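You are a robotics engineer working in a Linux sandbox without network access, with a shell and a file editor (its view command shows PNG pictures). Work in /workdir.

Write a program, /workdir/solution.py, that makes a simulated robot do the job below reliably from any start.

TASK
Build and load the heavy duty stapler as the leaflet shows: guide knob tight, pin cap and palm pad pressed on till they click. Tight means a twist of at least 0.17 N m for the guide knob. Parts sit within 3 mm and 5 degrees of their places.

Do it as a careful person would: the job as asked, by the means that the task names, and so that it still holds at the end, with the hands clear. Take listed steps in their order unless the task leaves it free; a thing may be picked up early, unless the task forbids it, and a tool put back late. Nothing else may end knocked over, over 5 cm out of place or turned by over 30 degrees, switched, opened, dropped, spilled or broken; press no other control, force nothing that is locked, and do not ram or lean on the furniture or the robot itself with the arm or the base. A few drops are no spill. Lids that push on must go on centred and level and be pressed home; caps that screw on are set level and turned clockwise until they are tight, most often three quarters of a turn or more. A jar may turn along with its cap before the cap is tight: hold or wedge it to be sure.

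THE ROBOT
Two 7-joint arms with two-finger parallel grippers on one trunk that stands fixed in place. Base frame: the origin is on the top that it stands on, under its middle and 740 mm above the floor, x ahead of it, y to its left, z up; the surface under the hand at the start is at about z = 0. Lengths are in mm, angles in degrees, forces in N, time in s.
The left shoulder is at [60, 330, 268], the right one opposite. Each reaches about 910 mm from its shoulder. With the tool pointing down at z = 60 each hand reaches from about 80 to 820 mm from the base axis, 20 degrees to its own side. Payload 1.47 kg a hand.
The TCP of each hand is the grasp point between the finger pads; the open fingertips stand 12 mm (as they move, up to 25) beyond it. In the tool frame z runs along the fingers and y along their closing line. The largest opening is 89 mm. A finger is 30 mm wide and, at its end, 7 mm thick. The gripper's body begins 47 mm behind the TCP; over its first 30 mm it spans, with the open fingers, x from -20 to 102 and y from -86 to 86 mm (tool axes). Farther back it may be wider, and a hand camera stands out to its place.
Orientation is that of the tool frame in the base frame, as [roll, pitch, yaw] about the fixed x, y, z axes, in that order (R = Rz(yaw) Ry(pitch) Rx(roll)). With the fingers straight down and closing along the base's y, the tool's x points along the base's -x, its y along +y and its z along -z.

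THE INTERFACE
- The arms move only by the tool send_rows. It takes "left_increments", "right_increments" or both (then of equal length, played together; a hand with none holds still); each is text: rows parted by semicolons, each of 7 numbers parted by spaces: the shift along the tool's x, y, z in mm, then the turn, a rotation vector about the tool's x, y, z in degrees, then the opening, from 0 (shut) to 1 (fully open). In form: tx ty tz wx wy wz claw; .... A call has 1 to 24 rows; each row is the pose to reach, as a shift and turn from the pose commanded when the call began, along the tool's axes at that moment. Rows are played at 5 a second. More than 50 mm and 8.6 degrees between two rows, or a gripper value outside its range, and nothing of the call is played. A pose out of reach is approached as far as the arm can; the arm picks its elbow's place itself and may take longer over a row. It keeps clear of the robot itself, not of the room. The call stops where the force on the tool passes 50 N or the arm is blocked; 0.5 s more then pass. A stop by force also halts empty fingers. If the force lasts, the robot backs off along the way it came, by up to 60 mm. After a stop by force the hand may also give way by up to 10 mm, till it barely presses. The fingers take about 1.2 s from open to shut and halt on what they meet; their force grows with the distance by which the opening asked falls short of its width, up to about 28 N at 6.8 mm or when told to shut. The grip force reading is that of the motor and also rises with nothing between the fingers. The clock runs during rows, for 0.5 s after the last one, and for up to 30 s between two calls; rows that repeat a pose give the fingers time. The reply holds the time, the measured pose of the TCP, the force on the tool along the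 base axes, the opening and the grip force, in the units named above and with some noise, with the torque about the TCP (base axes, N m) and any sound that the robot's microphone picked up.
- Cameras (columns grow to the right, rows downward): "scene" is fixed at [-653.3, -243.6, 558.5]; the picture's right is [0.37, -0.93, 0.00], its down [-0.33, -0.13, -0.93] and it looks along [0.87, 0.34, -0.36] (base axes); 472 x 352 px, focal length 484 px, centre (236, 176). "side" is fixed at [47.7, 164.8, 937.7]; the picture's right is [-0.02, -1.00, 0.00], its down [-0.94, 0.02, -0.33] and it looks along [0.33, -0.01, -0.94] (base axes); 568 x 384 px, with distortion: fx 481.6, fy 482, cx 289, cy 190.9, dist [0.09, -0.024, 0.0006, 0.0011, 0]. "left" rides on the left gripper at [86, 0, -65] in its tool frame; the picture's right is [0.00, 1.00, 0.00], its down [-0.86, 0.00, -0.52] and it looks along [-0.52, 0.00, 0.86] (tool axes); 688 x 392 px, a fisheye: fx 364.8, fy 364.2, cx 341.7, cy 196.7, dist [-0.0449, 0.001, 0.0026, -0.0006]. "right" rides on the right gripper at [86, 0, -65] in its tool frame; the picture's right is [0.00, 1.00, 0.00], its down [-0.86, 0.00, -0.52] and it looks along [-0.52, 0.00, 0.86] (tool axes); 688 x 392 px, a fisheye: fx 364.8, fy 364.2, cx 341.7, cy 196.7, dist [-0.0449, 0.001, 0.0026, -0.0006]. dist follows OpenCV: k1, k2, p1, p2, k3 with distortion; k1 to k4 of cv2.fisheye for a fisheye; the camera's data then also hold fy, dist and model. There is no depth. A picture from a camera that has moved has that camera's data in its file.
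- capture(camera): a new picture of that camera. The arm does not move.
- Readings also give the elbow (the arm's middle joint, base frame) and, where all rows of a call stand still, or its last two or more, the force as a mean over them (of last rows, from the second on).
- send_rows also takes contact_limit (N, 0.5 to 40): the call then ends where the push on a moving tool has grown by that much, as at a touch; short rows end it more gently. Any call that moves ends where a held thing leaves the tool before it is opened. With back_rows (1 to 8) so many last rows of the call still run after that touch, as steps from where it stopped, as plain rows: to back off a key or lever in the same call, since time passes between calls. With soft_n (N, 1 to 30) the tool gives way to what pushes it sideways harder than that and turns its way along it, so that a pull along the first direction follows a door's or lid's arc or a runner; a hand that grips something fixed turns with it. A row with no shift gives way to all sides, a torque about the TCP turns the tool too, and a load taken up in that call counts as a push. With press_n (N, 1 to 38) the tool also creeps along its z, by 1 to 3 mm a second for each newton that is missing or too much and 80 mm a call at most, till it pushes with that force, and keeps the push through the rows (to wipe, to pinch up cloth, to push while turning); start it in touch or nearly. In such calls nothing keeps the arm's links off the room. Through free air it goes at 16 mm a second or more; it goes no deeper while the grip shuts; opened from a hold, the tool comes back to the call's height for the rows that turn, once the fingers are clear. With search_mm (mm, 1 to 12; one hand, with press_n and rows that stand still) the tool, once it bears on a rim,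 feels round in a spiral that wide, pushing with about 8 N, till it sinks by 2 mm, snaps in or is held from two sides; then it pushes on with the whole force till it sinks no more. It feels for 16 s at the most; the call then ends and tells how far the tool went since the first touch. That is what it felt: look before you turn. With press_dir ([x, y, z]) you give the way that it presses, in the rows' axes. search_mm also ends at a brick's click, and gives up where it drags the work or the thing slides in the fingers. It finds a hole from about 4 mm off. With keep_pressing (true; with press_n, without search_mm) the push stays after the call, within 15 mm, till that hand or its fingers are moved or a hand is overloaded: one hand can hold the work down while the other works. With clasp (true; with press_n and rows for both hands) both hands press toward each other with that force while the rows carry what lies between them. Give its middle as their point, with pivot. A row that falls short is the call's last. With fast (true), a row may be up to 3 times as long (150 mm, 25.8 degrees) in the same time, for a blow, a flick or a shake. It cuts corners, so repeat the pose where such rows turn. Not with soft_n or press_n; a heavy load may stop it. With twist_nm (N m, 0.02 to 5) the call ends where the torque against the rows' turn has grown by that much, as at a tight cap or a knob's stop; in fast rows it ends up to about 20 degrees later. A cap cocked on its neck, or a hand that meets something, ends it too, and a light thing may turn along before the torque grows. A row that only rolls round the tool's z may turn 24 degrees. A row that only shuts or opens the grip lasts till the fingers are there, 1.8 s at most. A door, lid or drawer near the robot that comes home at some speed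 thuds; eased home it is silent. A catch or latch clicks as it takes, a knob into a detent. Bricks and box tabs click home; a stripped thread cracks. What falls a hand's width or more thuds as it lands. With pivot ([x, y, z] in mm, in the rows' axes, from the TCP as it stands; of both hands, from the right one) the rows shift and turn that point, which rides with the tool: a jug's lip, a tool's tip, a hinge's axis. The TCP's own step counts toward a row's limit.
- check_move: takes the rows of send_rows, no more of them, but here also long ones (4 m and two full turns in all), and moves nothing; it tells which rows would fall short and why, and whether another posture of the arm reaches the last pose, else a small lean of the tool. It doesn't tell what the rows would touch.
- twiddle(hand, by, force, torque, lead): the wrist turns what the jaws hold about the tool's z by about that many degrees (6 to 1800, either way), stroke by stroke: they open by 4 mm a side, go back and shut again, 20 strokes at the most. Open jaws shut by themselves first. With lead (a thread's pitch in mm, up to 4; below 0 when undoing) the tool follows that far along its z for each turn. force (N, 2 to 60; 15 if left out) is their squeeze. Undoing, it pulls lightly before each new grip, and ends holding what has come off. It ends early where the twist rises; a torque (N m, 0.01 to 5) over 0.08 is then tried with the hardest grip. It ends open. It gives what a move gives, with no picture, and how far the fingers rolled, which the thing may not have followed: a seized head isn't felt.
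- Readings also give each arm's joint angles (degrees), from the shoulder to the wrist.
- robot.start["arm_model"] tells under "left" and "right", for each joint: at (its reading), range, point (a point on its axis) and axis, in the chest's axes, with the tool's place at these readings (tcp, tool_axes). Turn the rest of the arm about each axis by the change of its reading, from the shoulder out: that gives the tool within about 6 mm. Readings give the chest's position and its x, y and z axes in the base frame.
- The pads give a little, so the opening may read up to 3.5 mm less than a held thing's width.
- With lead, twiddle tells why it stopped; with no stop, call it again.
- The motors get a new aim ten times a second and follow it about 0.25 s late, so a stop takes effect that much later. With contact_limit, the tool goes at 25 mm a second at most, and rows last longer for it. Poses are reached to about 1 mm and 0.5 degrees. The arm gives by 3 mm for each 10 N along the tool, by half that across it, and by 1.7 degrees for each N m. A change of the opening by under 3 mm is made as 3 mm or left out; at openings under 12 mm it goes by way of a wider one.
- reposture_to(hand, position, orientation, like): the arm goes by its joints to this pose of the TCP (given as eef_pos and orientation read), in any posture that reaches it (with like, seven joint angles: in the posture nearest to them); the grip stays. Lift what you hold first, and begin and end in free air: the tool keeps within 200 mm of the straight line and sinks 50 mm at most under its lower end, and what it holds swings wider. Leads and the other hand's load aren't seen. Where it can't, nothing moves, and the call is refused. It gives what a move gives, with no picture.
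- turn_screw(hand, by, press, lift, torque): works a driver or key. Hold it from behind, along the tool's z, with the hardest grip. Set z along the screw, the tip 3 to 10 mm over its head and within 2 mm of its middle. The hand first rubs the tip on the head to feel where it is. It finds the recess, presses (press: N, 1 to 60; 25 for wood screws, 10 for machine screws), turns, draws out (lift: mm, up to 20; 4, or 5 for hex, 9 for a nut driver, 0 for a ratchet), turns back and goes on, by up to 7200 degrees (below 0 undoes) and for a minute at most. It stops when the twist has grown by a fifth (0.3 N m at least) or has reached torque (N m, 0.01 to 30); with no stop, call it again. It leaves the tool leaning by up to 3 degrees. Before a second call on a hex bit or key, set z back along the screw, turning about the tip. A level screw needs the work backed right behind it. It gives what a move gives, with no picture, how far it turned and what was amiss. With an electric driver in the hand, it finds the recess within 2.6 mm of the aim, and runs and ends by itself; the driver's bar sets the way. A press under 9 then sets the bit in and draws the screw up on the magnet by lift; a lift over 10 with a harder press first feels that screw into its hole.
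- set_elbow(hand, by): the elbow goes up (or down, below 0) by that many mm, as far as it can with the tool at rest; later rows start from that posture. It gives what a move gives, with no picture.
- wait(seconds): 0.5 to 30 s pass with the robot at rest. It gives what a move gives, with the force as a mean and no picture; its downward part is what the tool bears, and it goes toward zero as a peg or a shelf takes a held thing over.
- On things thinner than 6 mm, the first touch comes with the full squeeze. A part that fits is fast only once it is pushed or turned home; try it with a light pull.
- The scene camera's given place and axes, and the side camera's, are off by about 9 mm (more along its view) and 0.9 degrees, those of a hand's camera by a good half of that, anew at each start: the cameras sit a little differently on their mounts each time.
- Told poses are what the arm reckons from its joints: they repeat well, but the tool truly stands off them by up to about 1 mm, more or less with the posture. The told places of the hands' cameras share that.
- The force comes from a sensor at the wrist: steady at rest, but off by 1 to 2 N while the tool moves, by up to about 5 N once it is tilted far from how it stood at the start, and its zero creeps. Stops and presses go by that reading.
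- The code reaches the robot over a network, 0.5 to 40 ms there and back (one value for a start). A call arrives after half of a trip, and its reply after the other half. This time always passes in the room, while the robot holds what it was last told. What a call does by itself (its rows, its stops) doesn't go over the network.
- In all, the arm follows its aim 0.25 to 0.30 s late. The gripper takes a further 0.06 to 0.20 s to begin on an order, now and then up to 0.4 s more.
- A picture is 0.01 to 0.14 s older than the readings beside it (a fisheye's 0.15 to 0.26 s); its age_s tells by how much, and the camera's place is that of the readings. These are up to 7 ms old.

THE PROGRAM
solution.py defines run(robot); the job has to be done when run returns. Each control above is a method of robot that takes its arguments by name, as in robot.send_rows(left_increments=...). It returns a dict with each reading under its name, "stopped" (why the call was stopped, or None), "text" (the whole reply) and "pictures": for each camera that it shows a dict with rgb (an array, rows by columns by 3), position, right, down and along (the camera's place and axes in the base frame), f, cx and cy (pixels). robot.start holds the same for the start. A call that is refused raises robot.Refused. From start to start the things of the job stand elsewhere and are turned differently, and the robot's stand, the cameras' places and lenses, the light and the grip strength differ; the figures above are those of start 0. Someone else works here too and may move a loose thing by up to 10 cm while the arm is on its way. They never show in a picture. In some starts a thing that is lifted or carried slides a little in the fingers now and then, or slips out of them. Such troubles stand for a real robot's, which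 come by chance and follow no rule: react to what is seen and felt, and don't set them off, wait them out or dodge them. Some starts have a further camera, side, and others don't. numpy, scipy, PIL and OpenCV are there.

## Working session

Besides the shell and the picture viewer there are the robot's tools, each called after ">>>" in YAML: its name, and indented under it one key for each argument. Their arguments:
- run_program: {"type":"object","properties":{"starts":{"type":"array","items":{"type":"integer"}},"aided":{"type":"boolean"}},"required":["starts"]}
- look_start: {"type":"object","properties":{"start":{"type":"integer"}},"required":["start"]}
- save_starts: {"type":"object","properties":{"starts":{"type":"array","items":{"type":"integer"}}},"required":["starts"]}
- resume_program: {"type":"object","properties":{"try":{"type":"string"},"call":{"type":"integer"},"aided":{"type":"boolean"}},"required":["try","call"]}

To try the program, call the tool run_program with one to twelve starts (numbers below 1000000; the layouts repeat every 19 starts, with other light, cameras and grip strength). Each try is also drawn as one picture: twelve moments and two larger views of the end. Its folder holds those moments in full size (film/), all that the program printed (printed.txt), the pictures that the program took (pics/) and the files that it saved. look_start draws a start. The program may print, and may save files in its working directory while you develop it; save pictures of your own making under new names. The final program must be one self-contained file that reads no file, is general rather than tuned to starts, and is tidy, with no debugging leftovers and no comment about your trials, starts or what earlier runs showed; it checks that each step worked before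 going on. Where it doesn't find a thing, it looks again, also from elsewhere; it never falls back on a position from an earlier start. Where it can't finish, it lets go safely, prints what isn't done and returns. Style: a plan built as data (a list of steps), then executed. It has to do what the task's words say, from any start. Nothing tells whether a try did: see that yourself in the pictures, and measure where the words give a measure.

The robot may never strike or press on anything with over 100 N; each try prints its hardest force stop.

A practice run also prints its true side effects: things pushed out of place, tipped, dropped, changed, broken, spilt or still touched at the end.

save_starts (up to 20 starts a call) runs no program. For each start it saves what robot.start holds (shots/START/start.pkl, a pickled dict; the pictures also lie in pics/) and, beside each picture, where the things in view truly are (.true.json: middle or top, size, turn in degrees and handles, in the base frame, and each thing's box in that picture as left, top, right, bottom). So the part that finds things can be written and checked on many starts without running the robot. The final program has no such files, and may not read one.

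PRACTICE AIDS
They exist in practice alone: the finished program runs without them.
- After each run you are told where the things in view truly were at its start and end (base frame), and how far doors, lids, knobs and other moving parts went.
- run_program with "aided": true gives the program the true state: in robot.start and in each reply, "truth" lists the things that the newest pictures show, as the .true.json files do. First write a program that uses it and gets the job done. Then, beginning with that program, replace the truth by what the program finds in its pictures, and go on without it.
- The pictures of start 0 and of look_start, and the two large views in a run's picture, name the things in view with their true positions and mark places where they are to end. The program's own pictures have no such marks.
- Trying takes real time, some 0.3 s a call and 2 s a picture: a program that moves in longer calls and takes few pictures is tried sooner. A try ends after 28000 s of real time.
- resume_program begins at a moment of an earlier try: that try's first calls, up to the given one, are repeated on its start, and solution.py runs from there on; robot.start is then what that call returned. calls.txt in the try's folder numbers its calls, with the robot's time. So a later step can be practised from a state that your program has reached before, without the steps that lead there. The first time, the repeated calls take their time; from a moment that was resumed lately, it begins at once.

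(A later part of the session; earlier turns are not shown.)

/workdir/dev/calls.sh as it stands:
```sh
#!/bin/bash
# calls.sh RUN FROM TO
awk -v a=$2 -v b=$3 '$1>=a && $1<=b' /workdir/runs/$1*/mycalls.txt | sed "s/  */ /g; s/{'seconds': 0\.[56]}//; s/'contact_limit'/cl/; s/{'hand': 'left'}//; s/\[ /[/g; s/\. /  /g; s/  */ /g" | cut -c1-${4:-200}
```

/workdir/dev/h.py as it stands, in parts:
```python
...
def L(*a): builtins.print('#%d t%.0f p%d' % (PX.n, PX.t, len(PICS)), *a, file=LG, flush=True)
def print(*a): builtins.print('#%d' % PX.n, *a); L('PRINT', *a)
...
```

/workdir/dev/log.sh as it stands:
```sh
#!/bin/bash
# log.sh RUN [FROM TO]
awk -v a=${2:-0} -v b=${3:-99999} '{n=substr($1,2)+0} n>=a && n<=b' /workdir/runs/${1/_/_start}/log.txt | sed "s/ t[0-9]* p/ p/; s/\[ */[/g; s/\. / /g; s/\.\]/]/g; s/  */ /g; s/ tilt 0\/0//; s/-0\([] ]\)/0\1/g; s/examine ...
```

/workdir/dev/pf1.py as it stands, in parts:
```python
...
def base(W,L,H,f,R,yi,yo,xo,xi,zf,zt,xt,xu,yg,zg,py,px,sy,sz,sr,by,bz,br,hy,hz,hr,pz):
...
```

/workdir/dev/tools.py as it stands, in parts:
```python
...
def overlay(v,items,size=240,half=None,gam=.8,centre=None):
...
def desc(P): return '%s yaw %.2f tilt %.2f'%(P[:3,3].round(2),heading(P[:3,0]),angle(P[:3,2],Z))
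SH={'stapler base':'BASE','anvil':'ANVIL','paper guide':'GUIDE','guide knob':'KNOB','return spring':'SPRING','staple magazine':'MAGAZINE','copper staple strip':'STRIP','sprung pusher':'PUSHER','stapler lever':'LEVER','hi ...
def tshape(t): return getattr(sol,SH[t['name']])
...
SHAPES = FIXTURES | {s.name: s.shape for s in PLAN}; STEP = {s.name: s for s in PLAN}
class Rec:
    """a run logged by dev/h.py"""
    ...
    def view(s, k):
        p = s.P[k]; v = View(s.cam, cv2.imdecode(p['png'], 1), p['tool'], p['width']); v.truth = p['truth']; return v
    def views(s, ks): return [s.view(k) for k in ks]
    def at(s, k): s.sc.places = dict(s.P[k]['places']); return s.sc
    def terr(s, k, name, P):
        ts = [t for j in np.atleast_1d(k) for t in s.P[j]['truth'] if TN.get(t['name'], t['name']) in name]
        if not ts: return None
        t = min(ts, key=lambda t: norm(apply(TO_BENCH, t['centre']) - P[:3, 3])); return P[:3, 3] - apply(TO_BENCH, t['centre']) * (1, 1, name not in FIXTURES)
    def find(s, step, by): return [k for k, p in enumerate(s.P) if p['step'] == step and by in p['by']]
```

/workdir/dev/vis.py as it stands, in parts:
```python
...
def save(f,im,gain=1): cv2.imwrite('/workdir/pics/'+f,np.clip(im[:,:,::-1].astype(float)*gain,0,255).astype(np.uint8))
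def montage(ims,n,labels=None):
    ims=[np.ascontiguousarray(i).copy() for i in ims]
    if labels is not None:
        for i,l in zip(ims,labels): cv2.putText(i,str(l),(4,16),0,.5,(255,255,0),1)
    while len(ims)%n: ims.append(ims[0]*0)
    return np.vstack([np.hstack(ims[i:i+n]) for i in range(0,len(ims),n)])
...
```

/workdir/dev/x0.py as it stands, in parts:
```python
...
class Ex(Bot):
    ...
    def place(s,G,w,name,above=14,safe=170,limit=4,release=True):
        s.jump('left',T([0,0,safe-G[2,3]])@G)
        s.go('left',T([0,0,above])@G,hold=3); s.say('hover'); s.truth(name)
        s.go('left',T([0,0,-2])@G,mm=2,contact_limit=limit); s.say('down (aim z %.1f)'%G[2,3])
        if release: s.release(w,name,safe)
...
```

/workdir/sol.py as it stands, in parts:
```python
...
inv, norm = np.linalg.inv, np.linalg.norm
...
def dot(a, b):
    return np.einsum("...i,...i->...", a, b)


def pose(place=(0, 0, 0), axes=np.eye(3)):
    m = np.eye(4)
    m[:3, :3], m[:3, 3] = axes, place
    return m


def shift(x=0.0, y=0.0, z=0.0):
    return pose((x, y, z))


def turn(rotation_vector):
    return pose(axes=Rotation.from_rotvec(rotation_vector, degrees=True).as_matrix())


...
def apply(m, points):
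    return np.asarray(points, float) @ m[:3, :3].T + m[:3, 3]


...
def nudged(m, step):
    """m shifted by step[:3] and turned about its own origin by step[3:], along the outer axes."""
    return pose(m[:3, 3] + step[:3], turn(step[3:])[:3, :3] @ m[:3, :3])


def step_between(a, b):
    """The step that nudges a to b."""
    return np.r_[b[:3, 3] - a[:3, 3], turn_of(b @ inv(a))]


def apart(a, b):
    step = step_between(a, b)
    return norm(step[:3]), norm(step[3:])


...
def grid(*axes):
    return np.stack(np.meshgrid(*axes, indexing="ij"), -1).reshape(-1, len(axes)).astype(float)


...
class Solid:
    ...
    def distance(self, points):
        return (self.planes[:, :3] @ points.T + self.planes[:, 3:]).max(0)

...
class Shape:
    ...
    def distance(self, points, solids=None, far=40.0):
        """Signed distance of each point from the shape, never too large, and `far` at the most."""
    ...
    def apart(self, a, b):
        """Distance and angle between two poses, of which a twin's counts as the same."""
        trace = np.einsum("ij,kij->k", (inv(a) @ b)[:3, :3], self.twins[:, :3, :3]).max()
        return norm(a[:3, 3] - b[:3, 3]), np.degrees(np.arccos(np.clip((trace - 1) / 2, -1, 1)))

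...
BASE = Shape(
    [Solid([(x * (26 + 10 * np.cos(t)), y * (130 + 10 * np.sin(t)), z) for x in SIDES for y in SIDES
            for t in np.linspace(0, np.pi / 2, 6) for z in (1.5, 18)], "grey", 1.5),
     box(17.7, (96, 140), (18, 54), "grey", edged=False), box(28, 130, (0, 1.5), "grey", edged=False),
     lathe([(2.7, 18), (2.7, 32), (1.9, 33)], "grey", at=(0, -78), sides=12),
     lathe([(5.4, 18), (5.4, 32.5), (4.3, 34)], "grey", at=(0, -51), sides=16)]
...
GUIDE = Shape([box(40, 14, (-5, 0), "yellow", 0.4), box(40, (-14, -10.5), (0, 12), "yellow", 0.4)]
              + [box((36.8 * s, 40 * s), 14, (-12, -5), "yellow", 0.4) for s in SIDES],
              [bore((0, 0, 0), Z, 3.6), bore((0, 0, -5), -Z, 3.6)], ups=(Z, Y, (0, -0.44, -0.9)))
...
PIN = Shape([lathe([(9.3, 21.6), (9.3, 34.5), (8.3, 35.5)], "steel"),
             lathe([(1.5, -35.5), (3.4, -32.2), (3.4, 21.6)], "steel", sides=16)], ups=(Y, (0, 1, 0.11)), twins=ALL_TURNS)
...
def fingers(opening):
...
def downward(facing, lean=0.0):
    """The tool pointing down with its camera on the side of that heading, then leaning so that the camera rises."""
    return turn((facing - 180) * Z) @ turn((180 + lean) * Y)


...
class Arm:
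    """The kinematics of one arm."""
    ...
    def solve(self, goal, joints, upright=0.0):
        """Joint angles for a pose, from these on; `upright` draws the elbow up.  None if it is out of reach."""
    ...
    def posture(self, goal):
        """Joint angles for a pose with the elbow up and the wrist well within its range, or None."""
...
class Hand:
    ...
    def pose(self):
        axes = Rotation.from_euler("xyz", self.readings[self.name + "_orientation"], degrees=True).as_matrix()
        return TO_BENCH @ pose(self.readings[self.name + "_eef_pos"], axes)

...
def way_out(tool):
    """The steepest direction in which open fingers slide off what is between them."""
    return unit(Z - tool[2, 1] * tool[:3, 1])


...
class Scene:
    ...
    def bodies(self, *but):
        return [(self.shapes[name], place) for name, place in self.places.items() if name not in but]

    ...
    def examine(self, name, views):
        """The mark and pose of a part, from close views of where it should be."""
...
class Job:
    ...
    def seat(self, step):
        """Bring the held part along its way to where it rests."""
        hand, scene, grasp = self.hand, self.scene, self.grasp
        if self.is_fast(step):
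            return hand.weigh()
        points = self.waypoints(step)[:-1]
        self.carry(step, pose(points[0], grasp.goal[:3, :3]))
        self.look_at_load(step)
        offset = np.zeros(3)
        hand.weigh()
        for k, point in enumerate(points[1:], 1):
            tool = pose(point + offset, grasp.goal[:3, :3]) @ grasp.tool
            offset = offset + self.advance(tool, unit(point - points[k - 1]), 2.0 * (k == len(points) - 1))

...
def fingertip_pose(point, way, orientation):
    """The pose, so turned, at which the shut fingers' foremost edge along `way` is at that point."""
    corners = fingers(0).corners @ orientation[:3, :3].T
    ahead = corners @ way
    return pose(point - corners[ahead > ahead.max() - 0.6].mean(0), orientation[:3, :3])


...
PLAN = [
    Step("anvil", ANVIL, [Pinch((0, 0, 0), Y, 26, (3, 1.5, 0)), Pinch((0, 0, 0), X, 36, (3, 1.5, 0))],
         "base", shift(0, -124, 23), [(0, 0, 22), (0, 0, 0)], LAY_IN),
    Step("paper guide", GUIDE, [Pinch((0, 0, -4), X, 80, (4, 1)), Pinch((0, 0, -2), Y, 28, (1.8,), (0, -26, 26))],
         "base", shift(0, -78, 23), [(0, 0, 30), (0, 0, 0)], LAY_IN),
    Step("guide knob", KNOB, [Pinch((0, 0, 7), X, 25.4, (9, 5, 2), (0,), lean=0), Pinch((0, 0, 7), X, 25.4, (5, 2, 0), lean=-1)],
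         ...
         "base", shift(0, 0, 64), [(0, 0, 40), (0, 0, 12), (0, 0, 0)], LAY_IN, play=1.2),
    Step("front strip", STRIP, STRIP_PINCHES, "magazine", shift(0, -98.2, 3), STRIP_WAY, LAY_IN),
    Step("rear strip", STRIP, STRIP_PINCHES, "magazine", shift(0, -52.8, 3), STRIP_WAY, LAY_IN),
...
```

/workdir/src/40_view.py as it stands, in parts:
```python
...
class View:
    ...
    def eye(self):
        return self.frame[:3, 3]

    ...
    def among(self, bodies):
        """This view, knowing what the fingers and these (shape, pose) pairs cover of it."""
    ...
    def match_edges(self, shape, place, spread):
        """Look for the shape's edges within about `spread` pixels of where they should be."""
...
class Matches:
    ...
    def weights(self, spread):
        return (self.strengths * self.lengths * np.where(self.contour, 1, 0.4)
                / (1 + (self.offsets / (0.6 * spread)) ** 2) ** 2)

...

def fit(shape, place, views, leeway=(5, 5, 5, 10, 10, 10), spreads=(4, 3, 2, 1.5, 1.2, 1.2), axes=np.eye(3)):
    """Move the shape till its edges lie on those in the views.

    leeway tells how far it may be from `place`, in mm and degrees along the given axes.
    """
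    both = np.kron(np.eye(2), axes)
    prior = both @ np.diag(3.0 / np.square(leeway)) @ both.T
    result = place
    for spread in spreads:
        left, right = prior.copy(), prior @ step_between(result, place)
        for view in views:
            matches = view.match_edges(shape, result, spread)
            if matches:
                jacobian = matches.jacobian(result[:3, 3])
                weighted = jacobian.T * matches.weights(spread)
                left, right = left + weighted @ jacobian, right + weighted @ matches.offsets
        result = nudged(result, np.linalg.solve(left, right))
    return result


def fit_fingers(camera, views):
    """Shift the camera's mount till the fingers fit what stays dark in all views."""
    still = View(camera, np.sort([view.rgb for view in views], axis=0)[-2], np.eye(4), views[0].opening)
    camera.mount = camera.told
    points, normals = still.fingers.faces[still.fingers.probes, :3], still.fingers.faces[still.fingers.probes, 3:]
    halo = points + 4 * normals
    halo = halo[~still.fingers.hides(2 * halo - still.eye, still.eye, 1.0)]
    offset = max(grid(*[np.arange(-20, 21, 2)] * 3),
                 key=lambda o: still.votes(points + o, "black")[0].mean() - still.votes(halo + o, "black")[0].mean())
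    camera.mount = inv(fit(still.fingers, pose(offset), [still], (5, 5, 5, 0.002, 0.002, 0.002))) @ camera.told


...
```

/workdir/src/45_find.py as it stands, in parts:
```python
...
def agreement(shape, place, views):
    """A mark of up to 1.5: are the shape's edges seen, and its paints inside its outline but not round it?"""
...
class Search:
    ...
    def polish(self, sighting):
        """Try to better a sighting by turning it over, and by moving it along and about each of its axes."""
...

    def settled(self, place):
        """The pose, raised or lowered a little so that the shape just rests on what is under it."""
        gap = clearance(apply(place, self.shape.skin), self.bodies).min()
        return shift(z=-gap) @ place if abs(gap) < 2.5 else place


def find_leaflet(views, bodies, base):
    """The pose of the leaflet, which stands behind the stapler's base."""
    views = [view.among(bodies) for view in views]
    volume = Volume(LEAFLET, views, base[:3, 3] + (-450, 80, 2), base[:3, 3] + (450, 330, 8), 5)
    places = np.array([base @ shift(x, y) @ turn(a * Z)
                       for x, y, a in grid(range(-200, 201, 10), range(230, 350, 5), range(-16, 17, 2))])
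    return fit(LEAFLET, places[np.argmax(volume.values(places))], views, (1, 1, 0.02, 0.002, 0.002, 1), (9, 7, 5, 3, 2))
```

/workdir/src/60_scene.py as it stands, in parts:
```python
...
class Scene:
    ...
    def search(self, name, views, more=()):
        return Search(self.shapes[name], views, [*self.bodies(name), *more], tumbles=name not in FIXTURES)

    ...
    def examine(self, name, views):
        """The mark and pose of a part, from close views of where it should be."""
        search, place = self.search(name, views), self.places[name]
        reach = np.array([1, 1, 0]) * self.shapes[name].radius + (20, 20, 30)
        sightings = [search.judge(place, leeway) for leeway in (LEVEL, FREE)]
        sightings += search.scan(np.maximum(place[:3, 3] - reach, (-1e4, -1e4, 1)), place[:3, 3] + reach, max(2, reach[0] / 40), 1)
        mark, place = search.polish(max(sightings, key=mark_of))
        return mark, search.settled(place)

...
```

```bash
cd /workdir/dev; sed -n '/^def save/,/^def load/p' vis.py | head -40; cat > t1.py <<'E'
from tools import *
r=Rec('027_16'); ims=[]
for k in r.find('paper guide','look_at_load'):
    v=r.view(k); ims.append(overlay(v,[(GUIDE,v.tool@inv(r.P[k]['grasp'])),(BASE,r.P[k]['places']['base'])],420))
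save(np.hstack(ims),'t1.png')
E
python3 t1.py || grep -n "def save" -A3 vis.py
```

```text
def save(f,im,gain=1): cv2.imwrite('/workdir/pics/'+f,np.clip(im[:,:,::-1].astype(float)*gain,0,255).astype(np.uint8))
def montage(ims,n,labels=None):
    ims=[np.ascontiguousarray(i).copy() for i in ims]
    if labels is not None:
        for i,l in zip(ims,labels): cv2.putText(i,str(l),(4,16),0,.5,(255,255,0),1)
    while len(ims)%n: ims.append(ims[0]*0)
    return np.vstack([np.hstack(ims[i:i+n]) for i in range(0,len(ims),n)])
def ortho(c,F,axis,val,ur,vr,s=6,gam=.75):
    """rectify onto plane axis=val of frame F. axis z: u=y, v=x(down); axis x: u=y, v=z(up); axis y: u=x, v=z(up)"""
    u=np.arange(ur[0],ur[1],1/s); v=np.arange(vr[0],vr[1],1/s)
    if axis!='z': v=v[::-1]
    U,V=np.meshgrid(u,v); W=U*0+val
    P=np.stack({'z':(V,U,W),'x':(W,U,V),'y':(U,W,V)}[axis],-1)
    cs=c if isinstance(c,list) else [c]; ims=[]
    for c in cs:
        p=project(c,ap(F,P)).astype(np.float32); ims.append(cv2.remap(c['rgb'],p[...,0],p[...,1],cv2.INTER_CUBIC))
    im=(255*(np.mean(ims,0)/255)**gam).astype(np.uint8)
    for a in range(int(np.ceil(ur[0]/5))*5,int(ur[1]),5):
        for b in range(int(np.ceil(vr[0]/5))*5,int(vr[1]),5):
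            i=np.argmin(abs(u-a)); j=np.argmin(abs(v-b)); big=a%10==0 and b%10==0
            cv2.circle(im,(int(i),int(j)),int(big),(0,255,0),-1)
    for a in range(int(np.ceil(ur[0]/10))*10,int(ur[1]),10): cv2.putText(im,str(a),(int(np.argmin(abs(u-a)))-10,11),0,.38,(255,0,0),1)
    for b in range(int(np.ceil(vr[0]/10))*10,int(vr[1]),10): cv2.putText(im,str(b),(0,int(np.argmin(abs(v-b)))+4),0,.38,(255,0,0),1)
    return im
def pack(*rows):
    R=[]
    for r in rows:
        h=max(i.shape[0] for i in r); R.append(np.hstack([np.pad(i,((0,h-i.shape[0]+3),(0,3),(0,0))) for i in r]))
    w=max(i.shape[1] for i in R); return np.vstack([np.pad(i,((0,0),(0,w-i.shape[1]),(0,0))) for i in R])
17:def save(f,im,gain=1): cv2.imwrite('/workdir/pics/'+f,np.clip(im[:,:,::-1].astype(float)*gain,0,255).astype(np.uint8))
18-def montage(ims,n,labels=None):
19-    ims=[np.ascontiguousarray(i).copy() for i in ims]
20-    if labels is not None:Traceback (most recent call last):
  File "/workdir/dev/t1.py", line 5, in <module>
    save(np.hstack(ims),'t1.png')
    ~~~~^^^^^^^^^^^^^^^^^^^^^^^^^
  File "/workdir/dev/vis.py", line 17, in save
    def save(f,im,gain=1): cv2.imwrite('/workdir/pics/'+f,np.clip(im[:,:,::-1].astype(float)*gain,0,255).astype(np.uint8))
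                                       ~~~~~~~~~~~~~~~~^~
numpy._core._exceptions._UFuncNoLoopError: ufunc 'add' did not contain a loop with signature matching types (dtype('<U14'), dtype('uint8')) -> None
```

```bash
cd /workdir/dev; sed -i "s/save(np.hstack(ims),'t1.png')/save('t1.png',np.hstack(ims))/" t1.py; python3 t1.py
```

```text
(no output)
```

View /workdir/pics/t1.png

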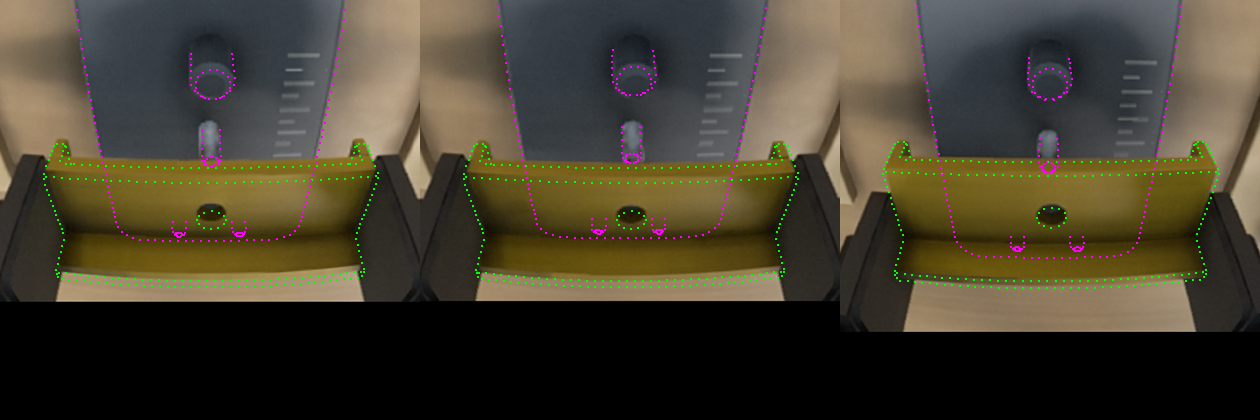

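```bash
cd /workdir; dev/calls.sh 027_start16 167 200 125| sed 's/j\[[^]]*\]//; s/ t[0-9]* send_r//; s/stopped in row/S/; s/(le.*//' | grep -E "cl:|^19" ; dev/calls.sh 027_start16 229 270 125| sed 's/j\[[^]]*\]//; s/ t[0-9]* send_r//; s/stopped in row/S/; s/(le.*//' | grep -E "cl:|^26[89]" | cut -c1-70
```

```text
168 {cl: 4} [-323.6 69.2 33 ] f[-0.4 -1.2 0.2] t[-1 -4 -1.] w79.9  S 4 
170 {cl: 4} [-323.4 69.6 35.5] f[-1.1 -0.4 -0.4] t[-0 -4 1.] w79.9  S 3 
172 {cl: 4} [-323 67.7 32.8] f[-0.8 0.4 0.4] t[4 -4 3.] w79.9  S 5 
174 {cl: 4} [-324.3 67.6 33 ] f[2.8 2.2 0.1] t[5 -9 2.] w79.9  S 4 
176 {cl: 4} [-326.3 67.4 34.1] f[2.5 2.4 -0.9] t[7 -7 -4.] w79.9  S 4 
178 {cl: 4} [-326.8 68.6 33 ] f[3 -2.4 1.1] t[7 -13 0.] w79.9  S 4 
180 {cl: 4} [-326 68.7 33 ] f[-0.4 -1.3 0.5] t[3 -3 1.] w79.9  S 3 
182 {cl: 4} [-325.3 68.8 34.8] f[-0.1 -0.6 0.1] t[5 -1 0.] w79.9  S 3 
184 {cl: 4} [-324.1 68.9 37.8] f[-3.3 -1.6 -1 ] t[1 4 -3.] w79.9  S 2 
186 {cl: 4} [-321.5 69.2 39.9] f[-3.3 -2.2 1 ] t[-5 12 0.] w79.9  S 3 
188 {cl: 4} [-320.7 69.4 41.8] f[-0.2 -0.9 -0.2] t[2 -4 0.] w79.9  S 2 
190 {cl: 4} [-322.3 67.5 39.9] f[0.1 -0 1.1] t[6 -6 0.] w79.9  S 4 
191 [-322.7 67.2 42.9] f[4.9 3.6 -1.5] t[5 -8 0.] w79.9  
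192 {cl: 4} [-322.7 67.2 42.4] f[2.7 2.7 -1.8] t[4 -3 0.] w79.9  S 2 
193 {cl: 9} [-325.6 67.7 81.2] f[-0.1 -0.2 -0.2] t[2 -2 0.] w79.9  
194 [-570.2 207.3 49.5] f[-0.1 -0.3 -0.3] t[7 -1 0.] w79.9  
195 t282 wait [-570.1 207.4 49.6] f[-0.1 -0.3 -0.1] t[6 -2 0.] w79.9  
196 {cl: 3} [-570.4 207.7 32.7] f[-0.1 -0.3 0.5] t[4 -3 0.] w79.9  S 10 
197 [-570.5 206.1 32.8] f[-0.1 -0.2 0.2] t[3 -0 0.] w85.9  
198 [-570.3 206.8 73 ] f[-0.1 -0.3 0.1] t[3 -4 -1.] w85.9  
199 [-570.4 206.8 72.9] f[-0.2 -0.2 0.1] t[4 -4 -1.] w88.8  
230 {cl: 4} [-324 69.9 33.2] f[0.2 -0.8 0.7] t[6 -2 0.] w79.9  S 14 
237 {cl: 4} [-323.9 68.2 34.5] f[2 3.5 -1.6] t[10 -3 3.] w79.9  S 2 
239 {cl: 4} [-325.2 68.5 33.1] f[3 -0 1.4] t[8 -2 9.] w79.9  S 4 
241 {cl: 4} [-325.3 69.4 33.2] f[0.3 -4.2 2.4] t[2 -1 -2.] w79.9  S 4 
243 {cl: 4} [-324.1 69.5 33.4] f[-0.5 -3.6 -0.1] t[-0 -3 1.] w79.9  S 
245 {cl: 4} [-322.9 69.7 35.3] f[-2.9 -2.1 -0.9] t[1 -1 1.] w79.9  S 2
247 {cl: 4} [-323.1 69.4 33.1] f[-0.3 -0.3 0.2] t[4 -1 2.] w79.9  S 5 
249 {cl: 4} [-324.3 68 36 ] f[3 2.2 -1.3] t[8 -8 3.] w79.9  S 3 
251 {cl: 4} [-326 67.9 34.8] f[5.1 0.8 -0.4] t[6 -7 2.] w79.9  S 4 
253 {cl: 4} [-326.4 69.3 35.2] f[3 -1.1 0 ] t[4 -6 -4.] w79.9  S 3 
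255 {cl: 4} [-326.4 69.3 35.2] f[0.2 -0.8 0.2] t[6 -5 0.] w79.9  S 3 
257 {cl: 4} [-324.6 69.4 36.2] f[-1.2 -2.8 -1 ] t[1 -1 0.] w79.9  S 3 
259 {cl: 4} [-322.9 69.6 38.8] f[-0.4 -1.1 -0.1] t[4 -3 1.] w79.9  S 3
261 {cl: 4} [-322.7 70.1 41.5] f[-0.6 -0.4 -0.4] t[4 -3 1.] w79.9  S 2
263 {cl: 4} [-322.1 69.2 40 ] f[-3 -0.4 0.7] t[7 3 0.] w79.9  S 5 
265 {cl: 4} [-321.8 68.1 40.2] f[-0.5 2.8 -0.4] t[7 -6 1.] w79.9  S 4 
267 {cl: 4} [-323.1 67.8 43.9] f[-0.3 3 -1 ] t[9 -2 0.] w79.9  S 3 
268 {cl: 9} [-323.4 66.8 80.2] f[-0.3 -0.4 -0.2] t[6 -4 0.] w79.9  
269 [-570.6 208 48.7] f[-0.3 -0.1 -0.3] t[2 1 1.] w61.2  S 20 
```

```bash
cd /workdir/dev; cat > t1.py <<'E'
from tools import *
r=Rec('027_5'); ims=[]
for k,p in enumerate(r.P):
    if 'look_at_load' in p['by'] and p['step'] not in [x[0] for x in ims]:
        v=r.view(k); ims.append((p['step'],overlay(v,[(SHAPES[p['step']],v.tool@inv(p['grasp']))],256,half=100 if p['step'] not in ('magazine','lever','paper guide') else 190,centre=(344,250),gam=.6)))
save('t1.png',montage([x[1] for x in ims],5))
E
python3 t1.py
```

```text
(no output)
```

View /workdir/pics/t1.png

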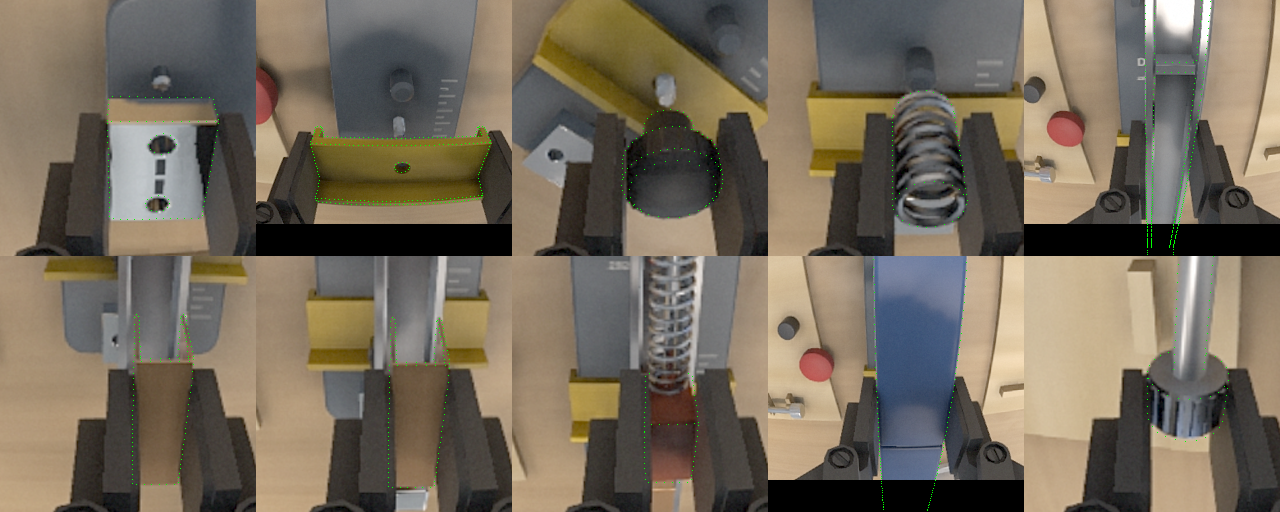

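```bash
cd /workdir; python3 - <<'E'
p='src/40_view.py'; s=open(p).read()
a=s.index('def fit(shape'); b=s.index('def fit_fingers')
s=s[:a]+'''def fit(shape, place, views, leeway, spreads=(4, 3, 2, 1.5, 1.2), pivot=None):
    """Move the shape till its edges lie on those in the views.

    leeway tells how far it may go, in mm and degrees, along and about the axes of the pivot.
    """
    start = pose(place[:3, 3]) if pivot is None else pivot
    axes = np.kron(np.eye(2), start[:3, :3])
    prior = axes @ np.diag(3.0 / np.square(leeway)) @ axes.T
    pivot, local = start, inv(start) @ place
    for spread in spreads:
        left, right = prior.copy(), prior @ step_between(pivot, start)
        for view in views:
            matches = view.match_edges(shape, pivot @ local, spread)
            if matches:
                jacobian = matches.jacobian(pivot[:3, 3])
                weighted = jacobian.T * matches.weights(spread)
                left, right = left + weighted @ jacobian, right + weighted @ matches.offsets
        pivot = nudged(pivot, np.linalg.solve(left, right))
    return pivot @ local


'''+s[b:]
open(p,'w').write(s)
p='src/45_find.py'; s=open(p).read()
a=s.index('\n    def settled('); b=s.index('\n\ndef find_leaflet')
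s=s[:a]+s[b:]+'''
def find_in_fingers(shape, place, view):
    """The mark and pose of a held part that was at that pose and may have slid or swung between the pads."""
    view, across, up = view.among([]), view.tool[:3, 1], way_out(view.tool)
    skin = apply(place, shape.skin)
    gaps = view.fingers.distance(apply(inv(view.tool), skin))
    pivot = pose(skin[gaps < gaps.min() + 1].mean(0), np.c_[np.cross(across, up), across, up])
    sightings = []
    for drop, swung in grid([0, 2, 4, 6, 9], [0, -5, 5, -11, 11, -18, 18, -27, 27]):
        moved = pivot @ shift(z=-drop) @ turn(swung * Y)
        for cost, leeway in ((0, (0.1, 0.1, 5, 0.1, 0.1, 0.1)), (0.02, (0.1, 0.1, 5, 0.1, 10, 0.1)), (0.06, (5, 0.1, 5, 0.1, 10, 3))):
            if cost or not swung:
                found = fit(shape, moved @ inv(pivot) @ place, [view], leeway, pivot=moved)
                sightings.append((agreement(shape, found, [view]) - cost - np.dot(apart(place, found), (0.004, 0.002)), found))
    return max(sightings, key=mark_of)

'''
open(p,'w').write(s)
p='src/60_scene.py'; s=open(p).read()
s=s.replace('''        mark, place = search.polish(max(sightings, key=mark_of))
        return mark, search.settled(place)''','''        return search.polish(max(sightings, key=mark_of))''')
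open(p,'w').write(s)
E
bash dev/build.sh dev/h.py; cd dev; cat > t2.py <<'E'
from tools import *
np.set_printoptions(precision=1)
for d in sys.argv[1:]:
  r=Rec(d)
  for k,p in enumerate(r.P):
    if 'look_at_load' in p['by']:
        v=r.view(k); sh=SHAPES[p['step']]; P=v.tool@inv(p['grasp']); t0=time.time()
        m,F=find_in_fingers(sh,P,v); dt=time.time()-t0
        def e(G,H): s=step_between(inv(v.tool)@G,inv(v.tool)@H); return s[[0,2,4]]
        out=[]
        for dx,dz,a in ((0,3,0),(0,7,0),(0,2,8),(3,2,0)):
            c=shift(z=20); Q=v.tool@inv(shift(dx,0,dz)@c@turn(a*Y)@inv(c))@inv(v.tool)@F
            out.append(e(F,find_in_fingers(sh,Q,v)[1]))
        print(p['step'][-7:].ljust(7),'%.2f'%m,e(P,F),'|',*out)
E
OMP_NUM_THREADS=1 python3 t2.py 027_5 027_16 | sed 's/\[ */[/g; s/\. / /g; s/  */ /g; s/-0\([] ]\)/0\1/g'
cat > t3.py <<'E'
from tools import *
np.set_printoptions(precision=1)
r=Rec('027_5'); st=r.L['start']; A=Arm(st,'right'); base=r.P[-1]['places']['base']; pin=r.P[-1]['places']['hinge pin']
for f,l in ((180,50),(180,35),(0,-50),(0,-35),(90,0),(180,0),(0,0)):
    tool=fingertip_pose(apply(pin,PIN.high*Z),-base[:3,0],base@downward(f,l))
    print(f,l,tool[:3,3],tool[:3,2],A.posture(tool),A.posture(shift(14,0,160)@tool))
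print(A.points[0],A.limits,A.axes[[0,6]])
E
python3 t3.py; grep -n "repost" x8.py x7.py| cut -c1-250
```

```text
anvil 0.75 [0 -0.6 0.6] | [0 0 -0.] [0 0 -0.] [0.1 -0.2 0.1] [-0.9 0.9 -0.8]
r guide 0.92 [0 -0.9 0 ] | [0 0 -0.] [0 0 -0.] [0.1 0 -0.6] [0 0 -0.6]
de knob 0.75 [0 -0.4 0 ] | [0 0 -0.] [0 0 -0.] [0.4 -0.5 -1.6] [0.1 -0.1 -0.6]
 spring 0.68 [0 0.1 0 ] | [0 0 0.] [0 0 0.] [1.1 -1.1 -0.9] [-2.2 2 4.6]
agazine 0.71 [0 9.9 0 ] | [0 -0.1 0 ] [0 -0.3 0 ] [-1.3 -0.2 -0.1] [-3 -0.1 0 ]
t strip 0.46 [0 -0.3 0 ] | [-0.1 -0.2 1.6] [0.5 -0.7 2 ] [0.6 -0.9 2.1] [-3 2.6 0 ]
r strip 0.50 [0 -0.1 0 ] | [0 0.2 0 ] [0 0.2 0 ] [0.1 -0.6 -0.9] [-3.2 2.4 -3.1]
pusher 0.01 [0 1.1 0 ] | [0 0 -0.] [-1 -15.6 26.7] [0.1 0.1 -0.6] [-2.4 -1.9 6.7]
lever 0.85 [0 1.2 0 ] | [0 0.1 0 ] [0 0 -0.] [0.1 0.1 0 ] [-3 -0.3 0 ]
lever 0.84 [0 1.7 0 ] | [0 0.1 0 ] [0 0.1 0 ] [0.1 0.2 0.1] [-3 -0.2 0 ]
nge pin 0.65 [0 0.9 0 ] | [-0.7 0.8 -0.2] [-0.7 0.9 -0.2] [0.2 -1.6 3.2] [-0.8 1.2 -0.7]
anvil 0.79 [0 -0.6 0 ] | [0 0 -0.] [0 0 -0.] [0.2 -0.2 -0.2] [-0.7 0.7 -1.3]
r guide 0.92 [0 2.2 0 ] | [0 0 -0.] [0 0 -0.] [-0.4 0.3 -1 ] [-0.4 0.3 -1.1]
r guide 0.89 [-0.7 2.2 -0.7] | [0 0 0.] [0 0 0.] [-0.5 0.3 -0.3] [-0.5 0.3 -0.2]
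r guide 0.92 [-0.3 1 -1.9] | [0 0 -0.] [0 0 -0.] [0 0 -0.3] [0 0.1 -0.4]
180 50 [-267.   264.8   70.6] [-0.8  0.1 -0.6] None None
180 35 [-268.9  265.    76.3] [-0.6  0.  -0.8] None [ 45.1 -23.5   1.2 153.6 -10.8  15.3  15.3]
0 -50 [-267.   264.8   70.6] [-0.8  0.1 -0.6] None None
0 -35 [-268.9  265.    76.3] [-0.6  0.  -0.8] None None
90 0 [-275.5  265.5   44. ] [-0.  0. -1.] [ 46.3  17.   -0.  129.3  -0.   33.7  95.7] [ 46.3  -1.8  -0.  123.1  -0.   58.7  95.7]
180 0 [-277.6  265.7   57.5] [-0.  0. -1.] [ 46.2  15.5   0.  128.6  -0.   35.9   5.7] [ 46.3  -2.2   0.  121.2  -0.   60.9   5.7]
0 0 [-277.6  265.7   57.5] [-0.  0. -1.] None None
[190.8 275.8 267.9] [[-175. -116. -175.   -3. -175.  -95. -175.]
 [ 175.  118.  175.  181.  175.  178.  175.]] [[ 0.  0.  1.]
 [ 0.  0. -1.]]
```

```bash
cd /workdir/dev; cat > t2.py <<'E'
from tools import *
np.set_printoptions(precision=1)
r=Rec('027_5')
for k,p in enumerate(r.P):
    if 'look_at_load' in p['by'] and p['step'] in ('magazine','pusher','lever','front strip'):
        v=r.view(k).among(r.at(k).bodies()); sh=SHAPES[p['step']]; P=v.tool@inv(p['grasp']); o=[]
        for dz in (-3,-2,-1,0,1,2,3,5,7,10):
            m=agreement(sh,shift(z=-dz)@P,[v]); o.append('%d:%d/%d/%d'%(dz,*(agreement.last*100)))
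        print(p['step'],*o)
# raw errors of close views
for st in PLAN[:11]:
  for by in ('locate','check'):
    ks=r.find(st.name,by)[:3]
    if ks:
        sc=r.at(ks[0]); m,P=sc.examine(st.name,r.views(ks)); print(st.name,by,'%.2f'%m,r.terr(ks,st.name,P),end=' | ')
  print()
E
OMP_NUM_THREADS=1 python3 t2.py 2>&1 | tail -22
```

```text
magazine -3:29/28/0 -2:34/32/0 -1:31/30/0 0:25/28/0 1:19/30/0 2:17/28/0 3:16/28/0 5:17/28/0 7:17/25/0 10:27/22/0
front strip -3:22/4/0 -2:30/18/0 -1:33/19/0 0:39/9/0 1:28/12/0 2:25/17/0 3:24/12/0 5:23/8/0 7:24/16/0 10:17/6/0
pusher -3:14/19/0 -2:15/24/0 -1:11/18/0 0:17/18/0 1:25/12/0 2:23/15/0 3:16/16/0 5:10/17/0 7:9/9/0 10:11/8/0
lever -3:14/53/0 -2:17/61/0 -1:21/62/0 0:36/66/0 1:47/66/0 2:38/66/0 3:27/69/0 5:31/68/0 7:15/69/0 10:7/68/0
lever -3:12/50/0 -2:14/55/0 -1:17/62/0 0:29/64/0 1:45/65/0 2:41/66/0 3:29/67/0 5:32/69/0 7:18/68/0 10:8/68/0
Traceback (most recent call last):
  File "/workdir/dev/t2.py", line 15, in <module>
    sc=r.at(ks[0]); m,P=sc.examine(st.name,r.views(ks)); print(st.name,by,'%.2f'%m,r.terr(ks,st.name,P),end=' | ')
                        ~~~~~~~~~~^^^^^^^^^^^^^^^^^^^^^
  File "/workdir/sol.py", line 1208, in examine
    search, place = self.search(name, views), self.places[name]
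                                              ~~~~~~~~~~~^^^^^^
KeyError: 'anvil'
```

```bash
cd /workdir/dev; cat > t2.py <<'E'
from tools import *
np.set_printoptions(precision=1)
r=Rec('027_5')
for st in PLAN[:11]:
  for by in ('locate','check'):
    ks=[k for k in r.find(st.name,by) if k>15][:3]
    if ks:
        sc=r.at(ks[0]); m,P=sc.examine(st.name,r.views(ks)); print(st.name,by,'%.2f'%m,r.terr(ks,st.name,P),end=' | ')
  print()
E
OMP_NUM_THREADS=1 python3 t2.py 2>&1 | tail -22; ./calls.sh 027_start5 203 225 | sed 's/ t[0-9]* send_r//; s/stopped in row/S/; s/j\[.* \(-*[0-9]*\)\] /j7=\1 /' | cut -c1-110;  ./calls.sh 027_start5 345 362 | sed 's/ t[0-9]* send_r//; s/stopped in row/S/; s/j\[.* \(-*[0-9]*\)\] /j7=\1 /' | cut -c1-110
```

```text
anvil locate 0.90 [-0.1 -0.6  0.5] | anvil check 0.58 [-0.3 -0.4  0.7] | 
paper guide locate 0.94 [-0.8 -0.7  0. ] | paper guide check 0.97 [ 0.  -0.   0.2] | 
guide knob locate 0.91 [-0.3 -0.5  0.9] | guide knob check 0.46 [-0.8 -0.4  0.9] | 
return spring locate 0.88 [-0.6 -0.7  0.3] | return spring check 0.54 [-0.6 -1.   0.6] | 
magazine locate 1.02 [-0.5 -0.3  0.1] | magazine check 0.63 [-0.8 -0.5 -0.2] | 
front strip locate 0.75 [-0.  -0.8  0.2] | front strip check 0.81 [-0.3 -0.6 -0.3] | 
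rear strip locate 0.78 [-0.2 -0.2 -0.1] | rear strip check 0.84 [-1.  -0.5 -0.2] | 
pusher locate 0.87 [-0.5 -0.2 -0.5] | pusher check 0.83 [-0.3 -0.5  0.3] | 
lever locate 1.03 [-0.7  0.4  0.8] | lever check 1.07 [-0.5  0.   0.6] | 
hinge pin locate 0.95 [-0.8 -0.5  0.8] | hinge pin check 0.70 [-1.5  0.2 -0.2] | 
pin cap locate 1.11 [-0.7 -0.4  0.8] | 
203 {cl: 4} [-347 75.1 64.3] f[0.1 1.2 -2.3] t[2 5 0.] w24.7 j7=18 S 9 (left hand): the force on the tool chan
204 [-347.1 75.2 64.3] f[0.8 -1.5 3.3] t[-1 3 2.] w24.7 j7=18 
205 [-347.1 75.2 64.3] f[0.8 -1.4 3.3] t[-1 4 3.] w24.7 j7=18 
206 [-347.1 75.2 64.3] f[0.8 -1.4 3.3] t[-3 4 3.] w24.7 j7=18 
207 {'twist_nm': 0.1} [-347.1 75 63.9] f[0.6 -1.6 3.8] t[-10 6 3.] w24.7 j7=-91 
208 [-347.5 74.7 63.1] f[0.4 -0.6 1.2] t[4 7 1.] w35.1 j7=-91 
209 [-347.5 74.3 62.7] f[0.5 0.1 -0 ] t[-1 6 1.] w35.1 j7=66 
210 [-347.1 75.3 64.7] f[-0.2 -0.3 -0.1] t[5 -2 1.] w35.1 j7=66 
211 t300 wait [-347.1 75.3 64.7] f[-0.2 -0.3 -0.1] t[6 -3 1.] w35.1 j7=66 
212 [-347.1 75.2 64.6] f[-0.2 -0.7 0.2] t[6 -4 2.] w24.7 j7=66 
213 [-347.1 75.2 64.6] f[0.2 -2.1 2.9] t[6 -2 2.] w24.7 j7=66 
214 [-347.1 75.2 64.6] f[0.2 -2.1 2.9] t[7 -3 0.] w24.7 j7=66 
215 [-347 75.1 64.6] f[-2.4 1 1.3] t[5 2 1.] w24.7 j7=66 
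216 [-347.2 75.1 64.6] f[1 -0.3 4.8] t[6 -7 -2.] w24.7 j7=65 
217 {'twist_nm': 0.1} [-347.5 75 64 ] f[0.8 -1.2 3.3] t[9 8 2.] w24.7 j7=-85 
218 [-347.3 74.4 62.9] f[0.4 -0.5 0.9] t[4 1 1.] w35.1 j7=-85 
219 [-347.5 74 62.8] f[0.1 -0.3 0 ] t[3 1 1.] w35.1 j7=65 
220 [-347.3 75.2 64.8] f[0.1 -0.5 0.1] t[8 1 1.] w35.1 j7=66 
221 t314 wait [-347.3 75 64.7] f[0.1 -0.6 0.1] t[11 2 1.] w35.1 j7=66 
222 [-347.3 74.9 64.7] f[-0 -0.8 0.2] t[6 -1 0.] w24.7 j7=65 
223 [-347.3 75 64.6] f[0.3 -2.1 3.1] t[5 -2 2.] w24.7 j7=66 
224 [-347.2 75 64.6] f[-2.3 -3.1 5.3] t[0 4 -2.] w24.7 j7=66 
225 [-347.3 74.9 64.6] f[1.5 1.2 2.4] t[10 -3 3.] w24.7 j7=65 
345 [-346.9 74.2 64.8] f[-0.2 -0.1 0.9] t[1 6 22.] w24.4 j7=18 
346 [-346.9 74.2 64.8] f[0.3 -0.3 0.8] t[1 23 10.] w24.4 j7=16 
347 [-346.9 74.2 64.8] f[0.3 -0.1 0.8] t[1 -1 4.] w24.4 j7=14 
348 [-346.9 74.2 64.8] f[0.4 -0 0.8] t[-11 33 19.] w24.4 j7=12 
349 [-347 74.2 64.8] f[0.1 -0 0.5] t[-18 22 7.] w24.4 j7=11 
350 [-346.9 74.2 64.9] f[0.1 -0.1 1 ] t[13 -18 26.] w24.4 j7=9 
351 [-347 74.2 64.9] f[0.4 -0.2 0.9] t[5 -2 10.] w23.9 j7=7 
352 [-347 74.2 64.9] f[0.4 0.2 0.6] t[-5 9 16.] w23.9 j7=5 
353 [-347 74.2 64.9] f[0.4 -0.1 0.7] t[10 -27 19.] w24.4 j7=4 
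354 [-347.1 74.2 64.9] f[0.3 0.2 0.8] t[-6 26 24.] w24.4 j7=1 
355 [-347.1 74.2 64.9] f[0 0.4 0.3] t[-3 18 35.] w24.4 j7=0 
356 [-347.1 74.2 65 ] f[-0.8 -0.1 0.6] t[8 -21 -10.] w24.4 j7=0 
357 [-347.1 74.2 64.9] f[-0.5 -0.1 0.2] t[1 -6 1.] w31.2 j7=0 
358 [-346.5 74.1 104.6] f[-0.1 -0.2 0.6] t[4 -1 1.] w31.2 j7=0 
359 [-347.1 74.7 140.2] f[-0.1 -0.2 0.6] t[2 -4 1.] w31.2 j7=0 
360 t514 repost [-342 24.3 140.3] f[-0.2 0.4 0.8] t[-1 -2 2.] w31.2 j7=73 
361 t515 wait [-342.2 24.5 140.1] f[0.1 0.1 0.6] t[-1 2 1.] w31.2 j7=73 
362 [-342.2 23 108.4] f[-0.1 -0.1 0.2] t[3 1 2.] w31.2 j7=72 
```

```bash
cd /workdir/dev; ./calls.sh 027_start5 318 345 | sed 's/ t[0-9]* send_r//; s/stopped in row/S/; s/j\[.* \(-*[0-9]*\)\] /j7=\1 /' | cut -c1-120; python3 -c "
from tools import *
r=Rec('027_5'); print([t for t in r.P[39]['truth'] if 'knob' in t['name']]); print([k for k in r.L['start']])"; grep -n "twist_nm\|roll" x[2-5].py | head -12 | cut -c1-220
```

```text
318 [-346.8 74.9 64.4] f[-0.4 -0.1 0.2] t[-1 -4 1.] w24.7 j7=66 
319 [-346.8 74.9 64.4] f[0.1 -1.4 3 ] t[-3 -4 1.] w24.7 j7=66 
320 [-346.8 74.9 64.4] f[0.1 -1.4 3 ] t[-5 -5 1.] w24.7 j7=66 
321 [-346.8 74.8 64.4] f[-2.3 1.5 1.2] t[-8 -4 1.] w24.7 j7=66 
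322 [-346.8 74.9 64.4] f[1.3 0.1 4.9] t[-6 -6 1.] w24.7 j7=66 
323 {'twist_nm': 0.1} [-347.4 74.9 63.8] f[1 -2.3 6.5] t[4 4 3.] w24.7 j7=-86 
324 [-347.4 74.7 63.6] f[0.2 -0.2 0.6] t[5 4 1.] w35.1 j7=-86 
325 [-347.7 74.2 62.6] f[-0.1 -0 0.2] t[-0 -3 1.] w35.1 j7=66 
326 [-346.2 75 64.4] f[-0.2 0.3 0.4] t[-4 -1 1.] w35.1 j7=66 
327 t470 wait [-346.1 75 64.4] f[-0.2 0.3 0.4] t[-5 -1 1.] w35.1 j7=66 
328 [-346.2 75.1 64.4] f[-0.2 0.6 0.5] t[-4 -1 3.] w24.4 j7=66 
329 [-346.2 75.1 64.4] f[0.3 -0.7 3.5] t[-5 -2 3.] w24.4 j7=66 
330 [-346.3 75.2 64.4] f[0.6 -1.8 6.2] t[-11 -4 4.] w24.4 j7=66 
331 [-346.2 75.1 64.4] f[1.4 2 2.9] t[-4 -5 3.] w24.4 j7=66 
332 [-346.2 75.1 64.4] f[0.6 0.2 4 ] t[-1 -3 3.] w24.4 j7=66 
333 [-346.2 75.1 64.4] f[-2.1 -0.8 6.2] t[-7 1 0.] w24.4 j7=66 
334 [-346.2 75.1 64.4] f[0.6 0.1 4 ] t[1 -4 2.] w24.4 j7=66 
335 {'twist_nm': 0.1} [-347.9 74.7 63.9] f[-6.9 0.4 2.6] t[-1 13 4.] w24.4 j7=-86 
336 [-347.8 74.6 63.9] f[-0.3 0.3 0.8] t[0 0 2.] w35.1 j7=-86 
337 [-346.6 74.5 63.3] f[-0.5 -0.1 0.3] t[3 -7 1.] w35.1 j7=66 
338 [-346.6 74.2 64.8] f[-0.1 -0.2 0.4] t[1 -1 1.] w35.1 j7=66 
339 t488 wait [-346.6 74.2 64.8] f[-0.1 -0.1 0.4] t[3 -1 1.] w35.1 j7=66 
340 [-346.7 74.7 64.9] f[0 0.3 0.4] t[4 4 1.] w24.4 j7=66 
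341 [-346.7 74.7 64.9] f[0.6 -1.4 3.5] t[4 4 2.] w24.4 j7=66 
342 [-346.7 74.7 64.9] f[0.6 -1.3 3.4] t[1 3 1.] w24.4 j7=66 
343 [-346.7 74.7 64.9] f[1.7 -0.6 4.8] t[-2 1 2.] w24.4 j7=66 
344 {'twist_nm': 0.1} [-346.9 74.2 64.8] f[-0.2 0.4 0.7] t[7 -21 -9.] w24.4 j7=19 S 4 (left hand): the torque grew by th
345 [-346.9 74.2 64.8] f[-0.2 -0.1 0.9] t[1 6 22.] w24.4 j7=18 
[{'name': 'guide knob', 'centre': [298.0, 192.0, 35.0], 'size': [25.0, 25.0, 24.0], 'yaw': -159.0, 'tilt': 0, 'foot_top_z': [23.0, 47.0]}]
['stopped', 'text', 'time_s', 'left_eef_pos', 'left_orientation', 'left_ft_force', 'left_torque', 'left_gripper_width', 'left_gripper_force', 'left_joint angles', 'left_elbow', 'right_eef_pos', 'right_orientation', 'right_ft_force', 'right_torque', 'right_gripper_width', 'right_gripper_force', 'right_joint angles', 'right_elbow', 'chest position', 'chest axes', 'truth', 'pictures', 'arm_model']
x2.py:6:        if b.last['fingers rolled']<295: break
x4.py:1:def roll(b,deg,step=24,**kw):
x4.py:9:        roll(b,b.last['left_joint angles'][6]+140,step=23,twist_nm=.1); b.say('turn'); print(b.last['left_joint angles'])
x4.py:12:        b.go('left',b.cmd['left'],g=.4); roll(b,b.last['left_joint angles'][6]-140,step=23)
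```

```bash
cd /workdir; for d in $(grep -l "def roll(b" runs/0[01]*/solution.py | xargs -n1 dirname); do echo $d; done; sed -n 1,30p dev/x4.py | cut -c1-200
```

```text
runs/012_start5
def roll(b,deg,step=24,**kw):
    n=int(np.ceil(abs(deg)/step))
    b.last=b.r.send_rows(left_increments=';'.join('0 0 0 0 0 %.2f %.3f'%(deg*k/n,b.grip['left']) for k in range(1,n+1)),**kw)
    b.cmd['left']=b.meas('left') if b.last['stopped'] else b.cmd['left']@T(R=rz(deg))
def run(robot):
    b=Ex(robot); B=b.F=T([349,133,0],rz(-140))
    print(b.last['left_joint angles'],b.last['left_orientation'])
    for s in range(12):
        roll(b,b.last['left_joint angles'][6]+140,step=23,twist_nm=.1); b.say('turn'); print(b.last['left_joint angles'])
        if b.last['stopped']: break
        b.truth('knob')
        b.go('left',b.cmd['left'],g=.4); roll(b,b.last['left_joint angles'][6]-140,step=23)
        b.go('left',b.cmd['left'],g=0)
    b.truth('knob','base'); o=[]
    for k in range(24):
        b.go('left',b.cmd['left']@T(R=rz(2)),hold=2); o.append(b.last['left_torque'][2])
        if abs(b.last['left_torque'][2])>.35: break
    print(o); b.truth('knob','base')
```

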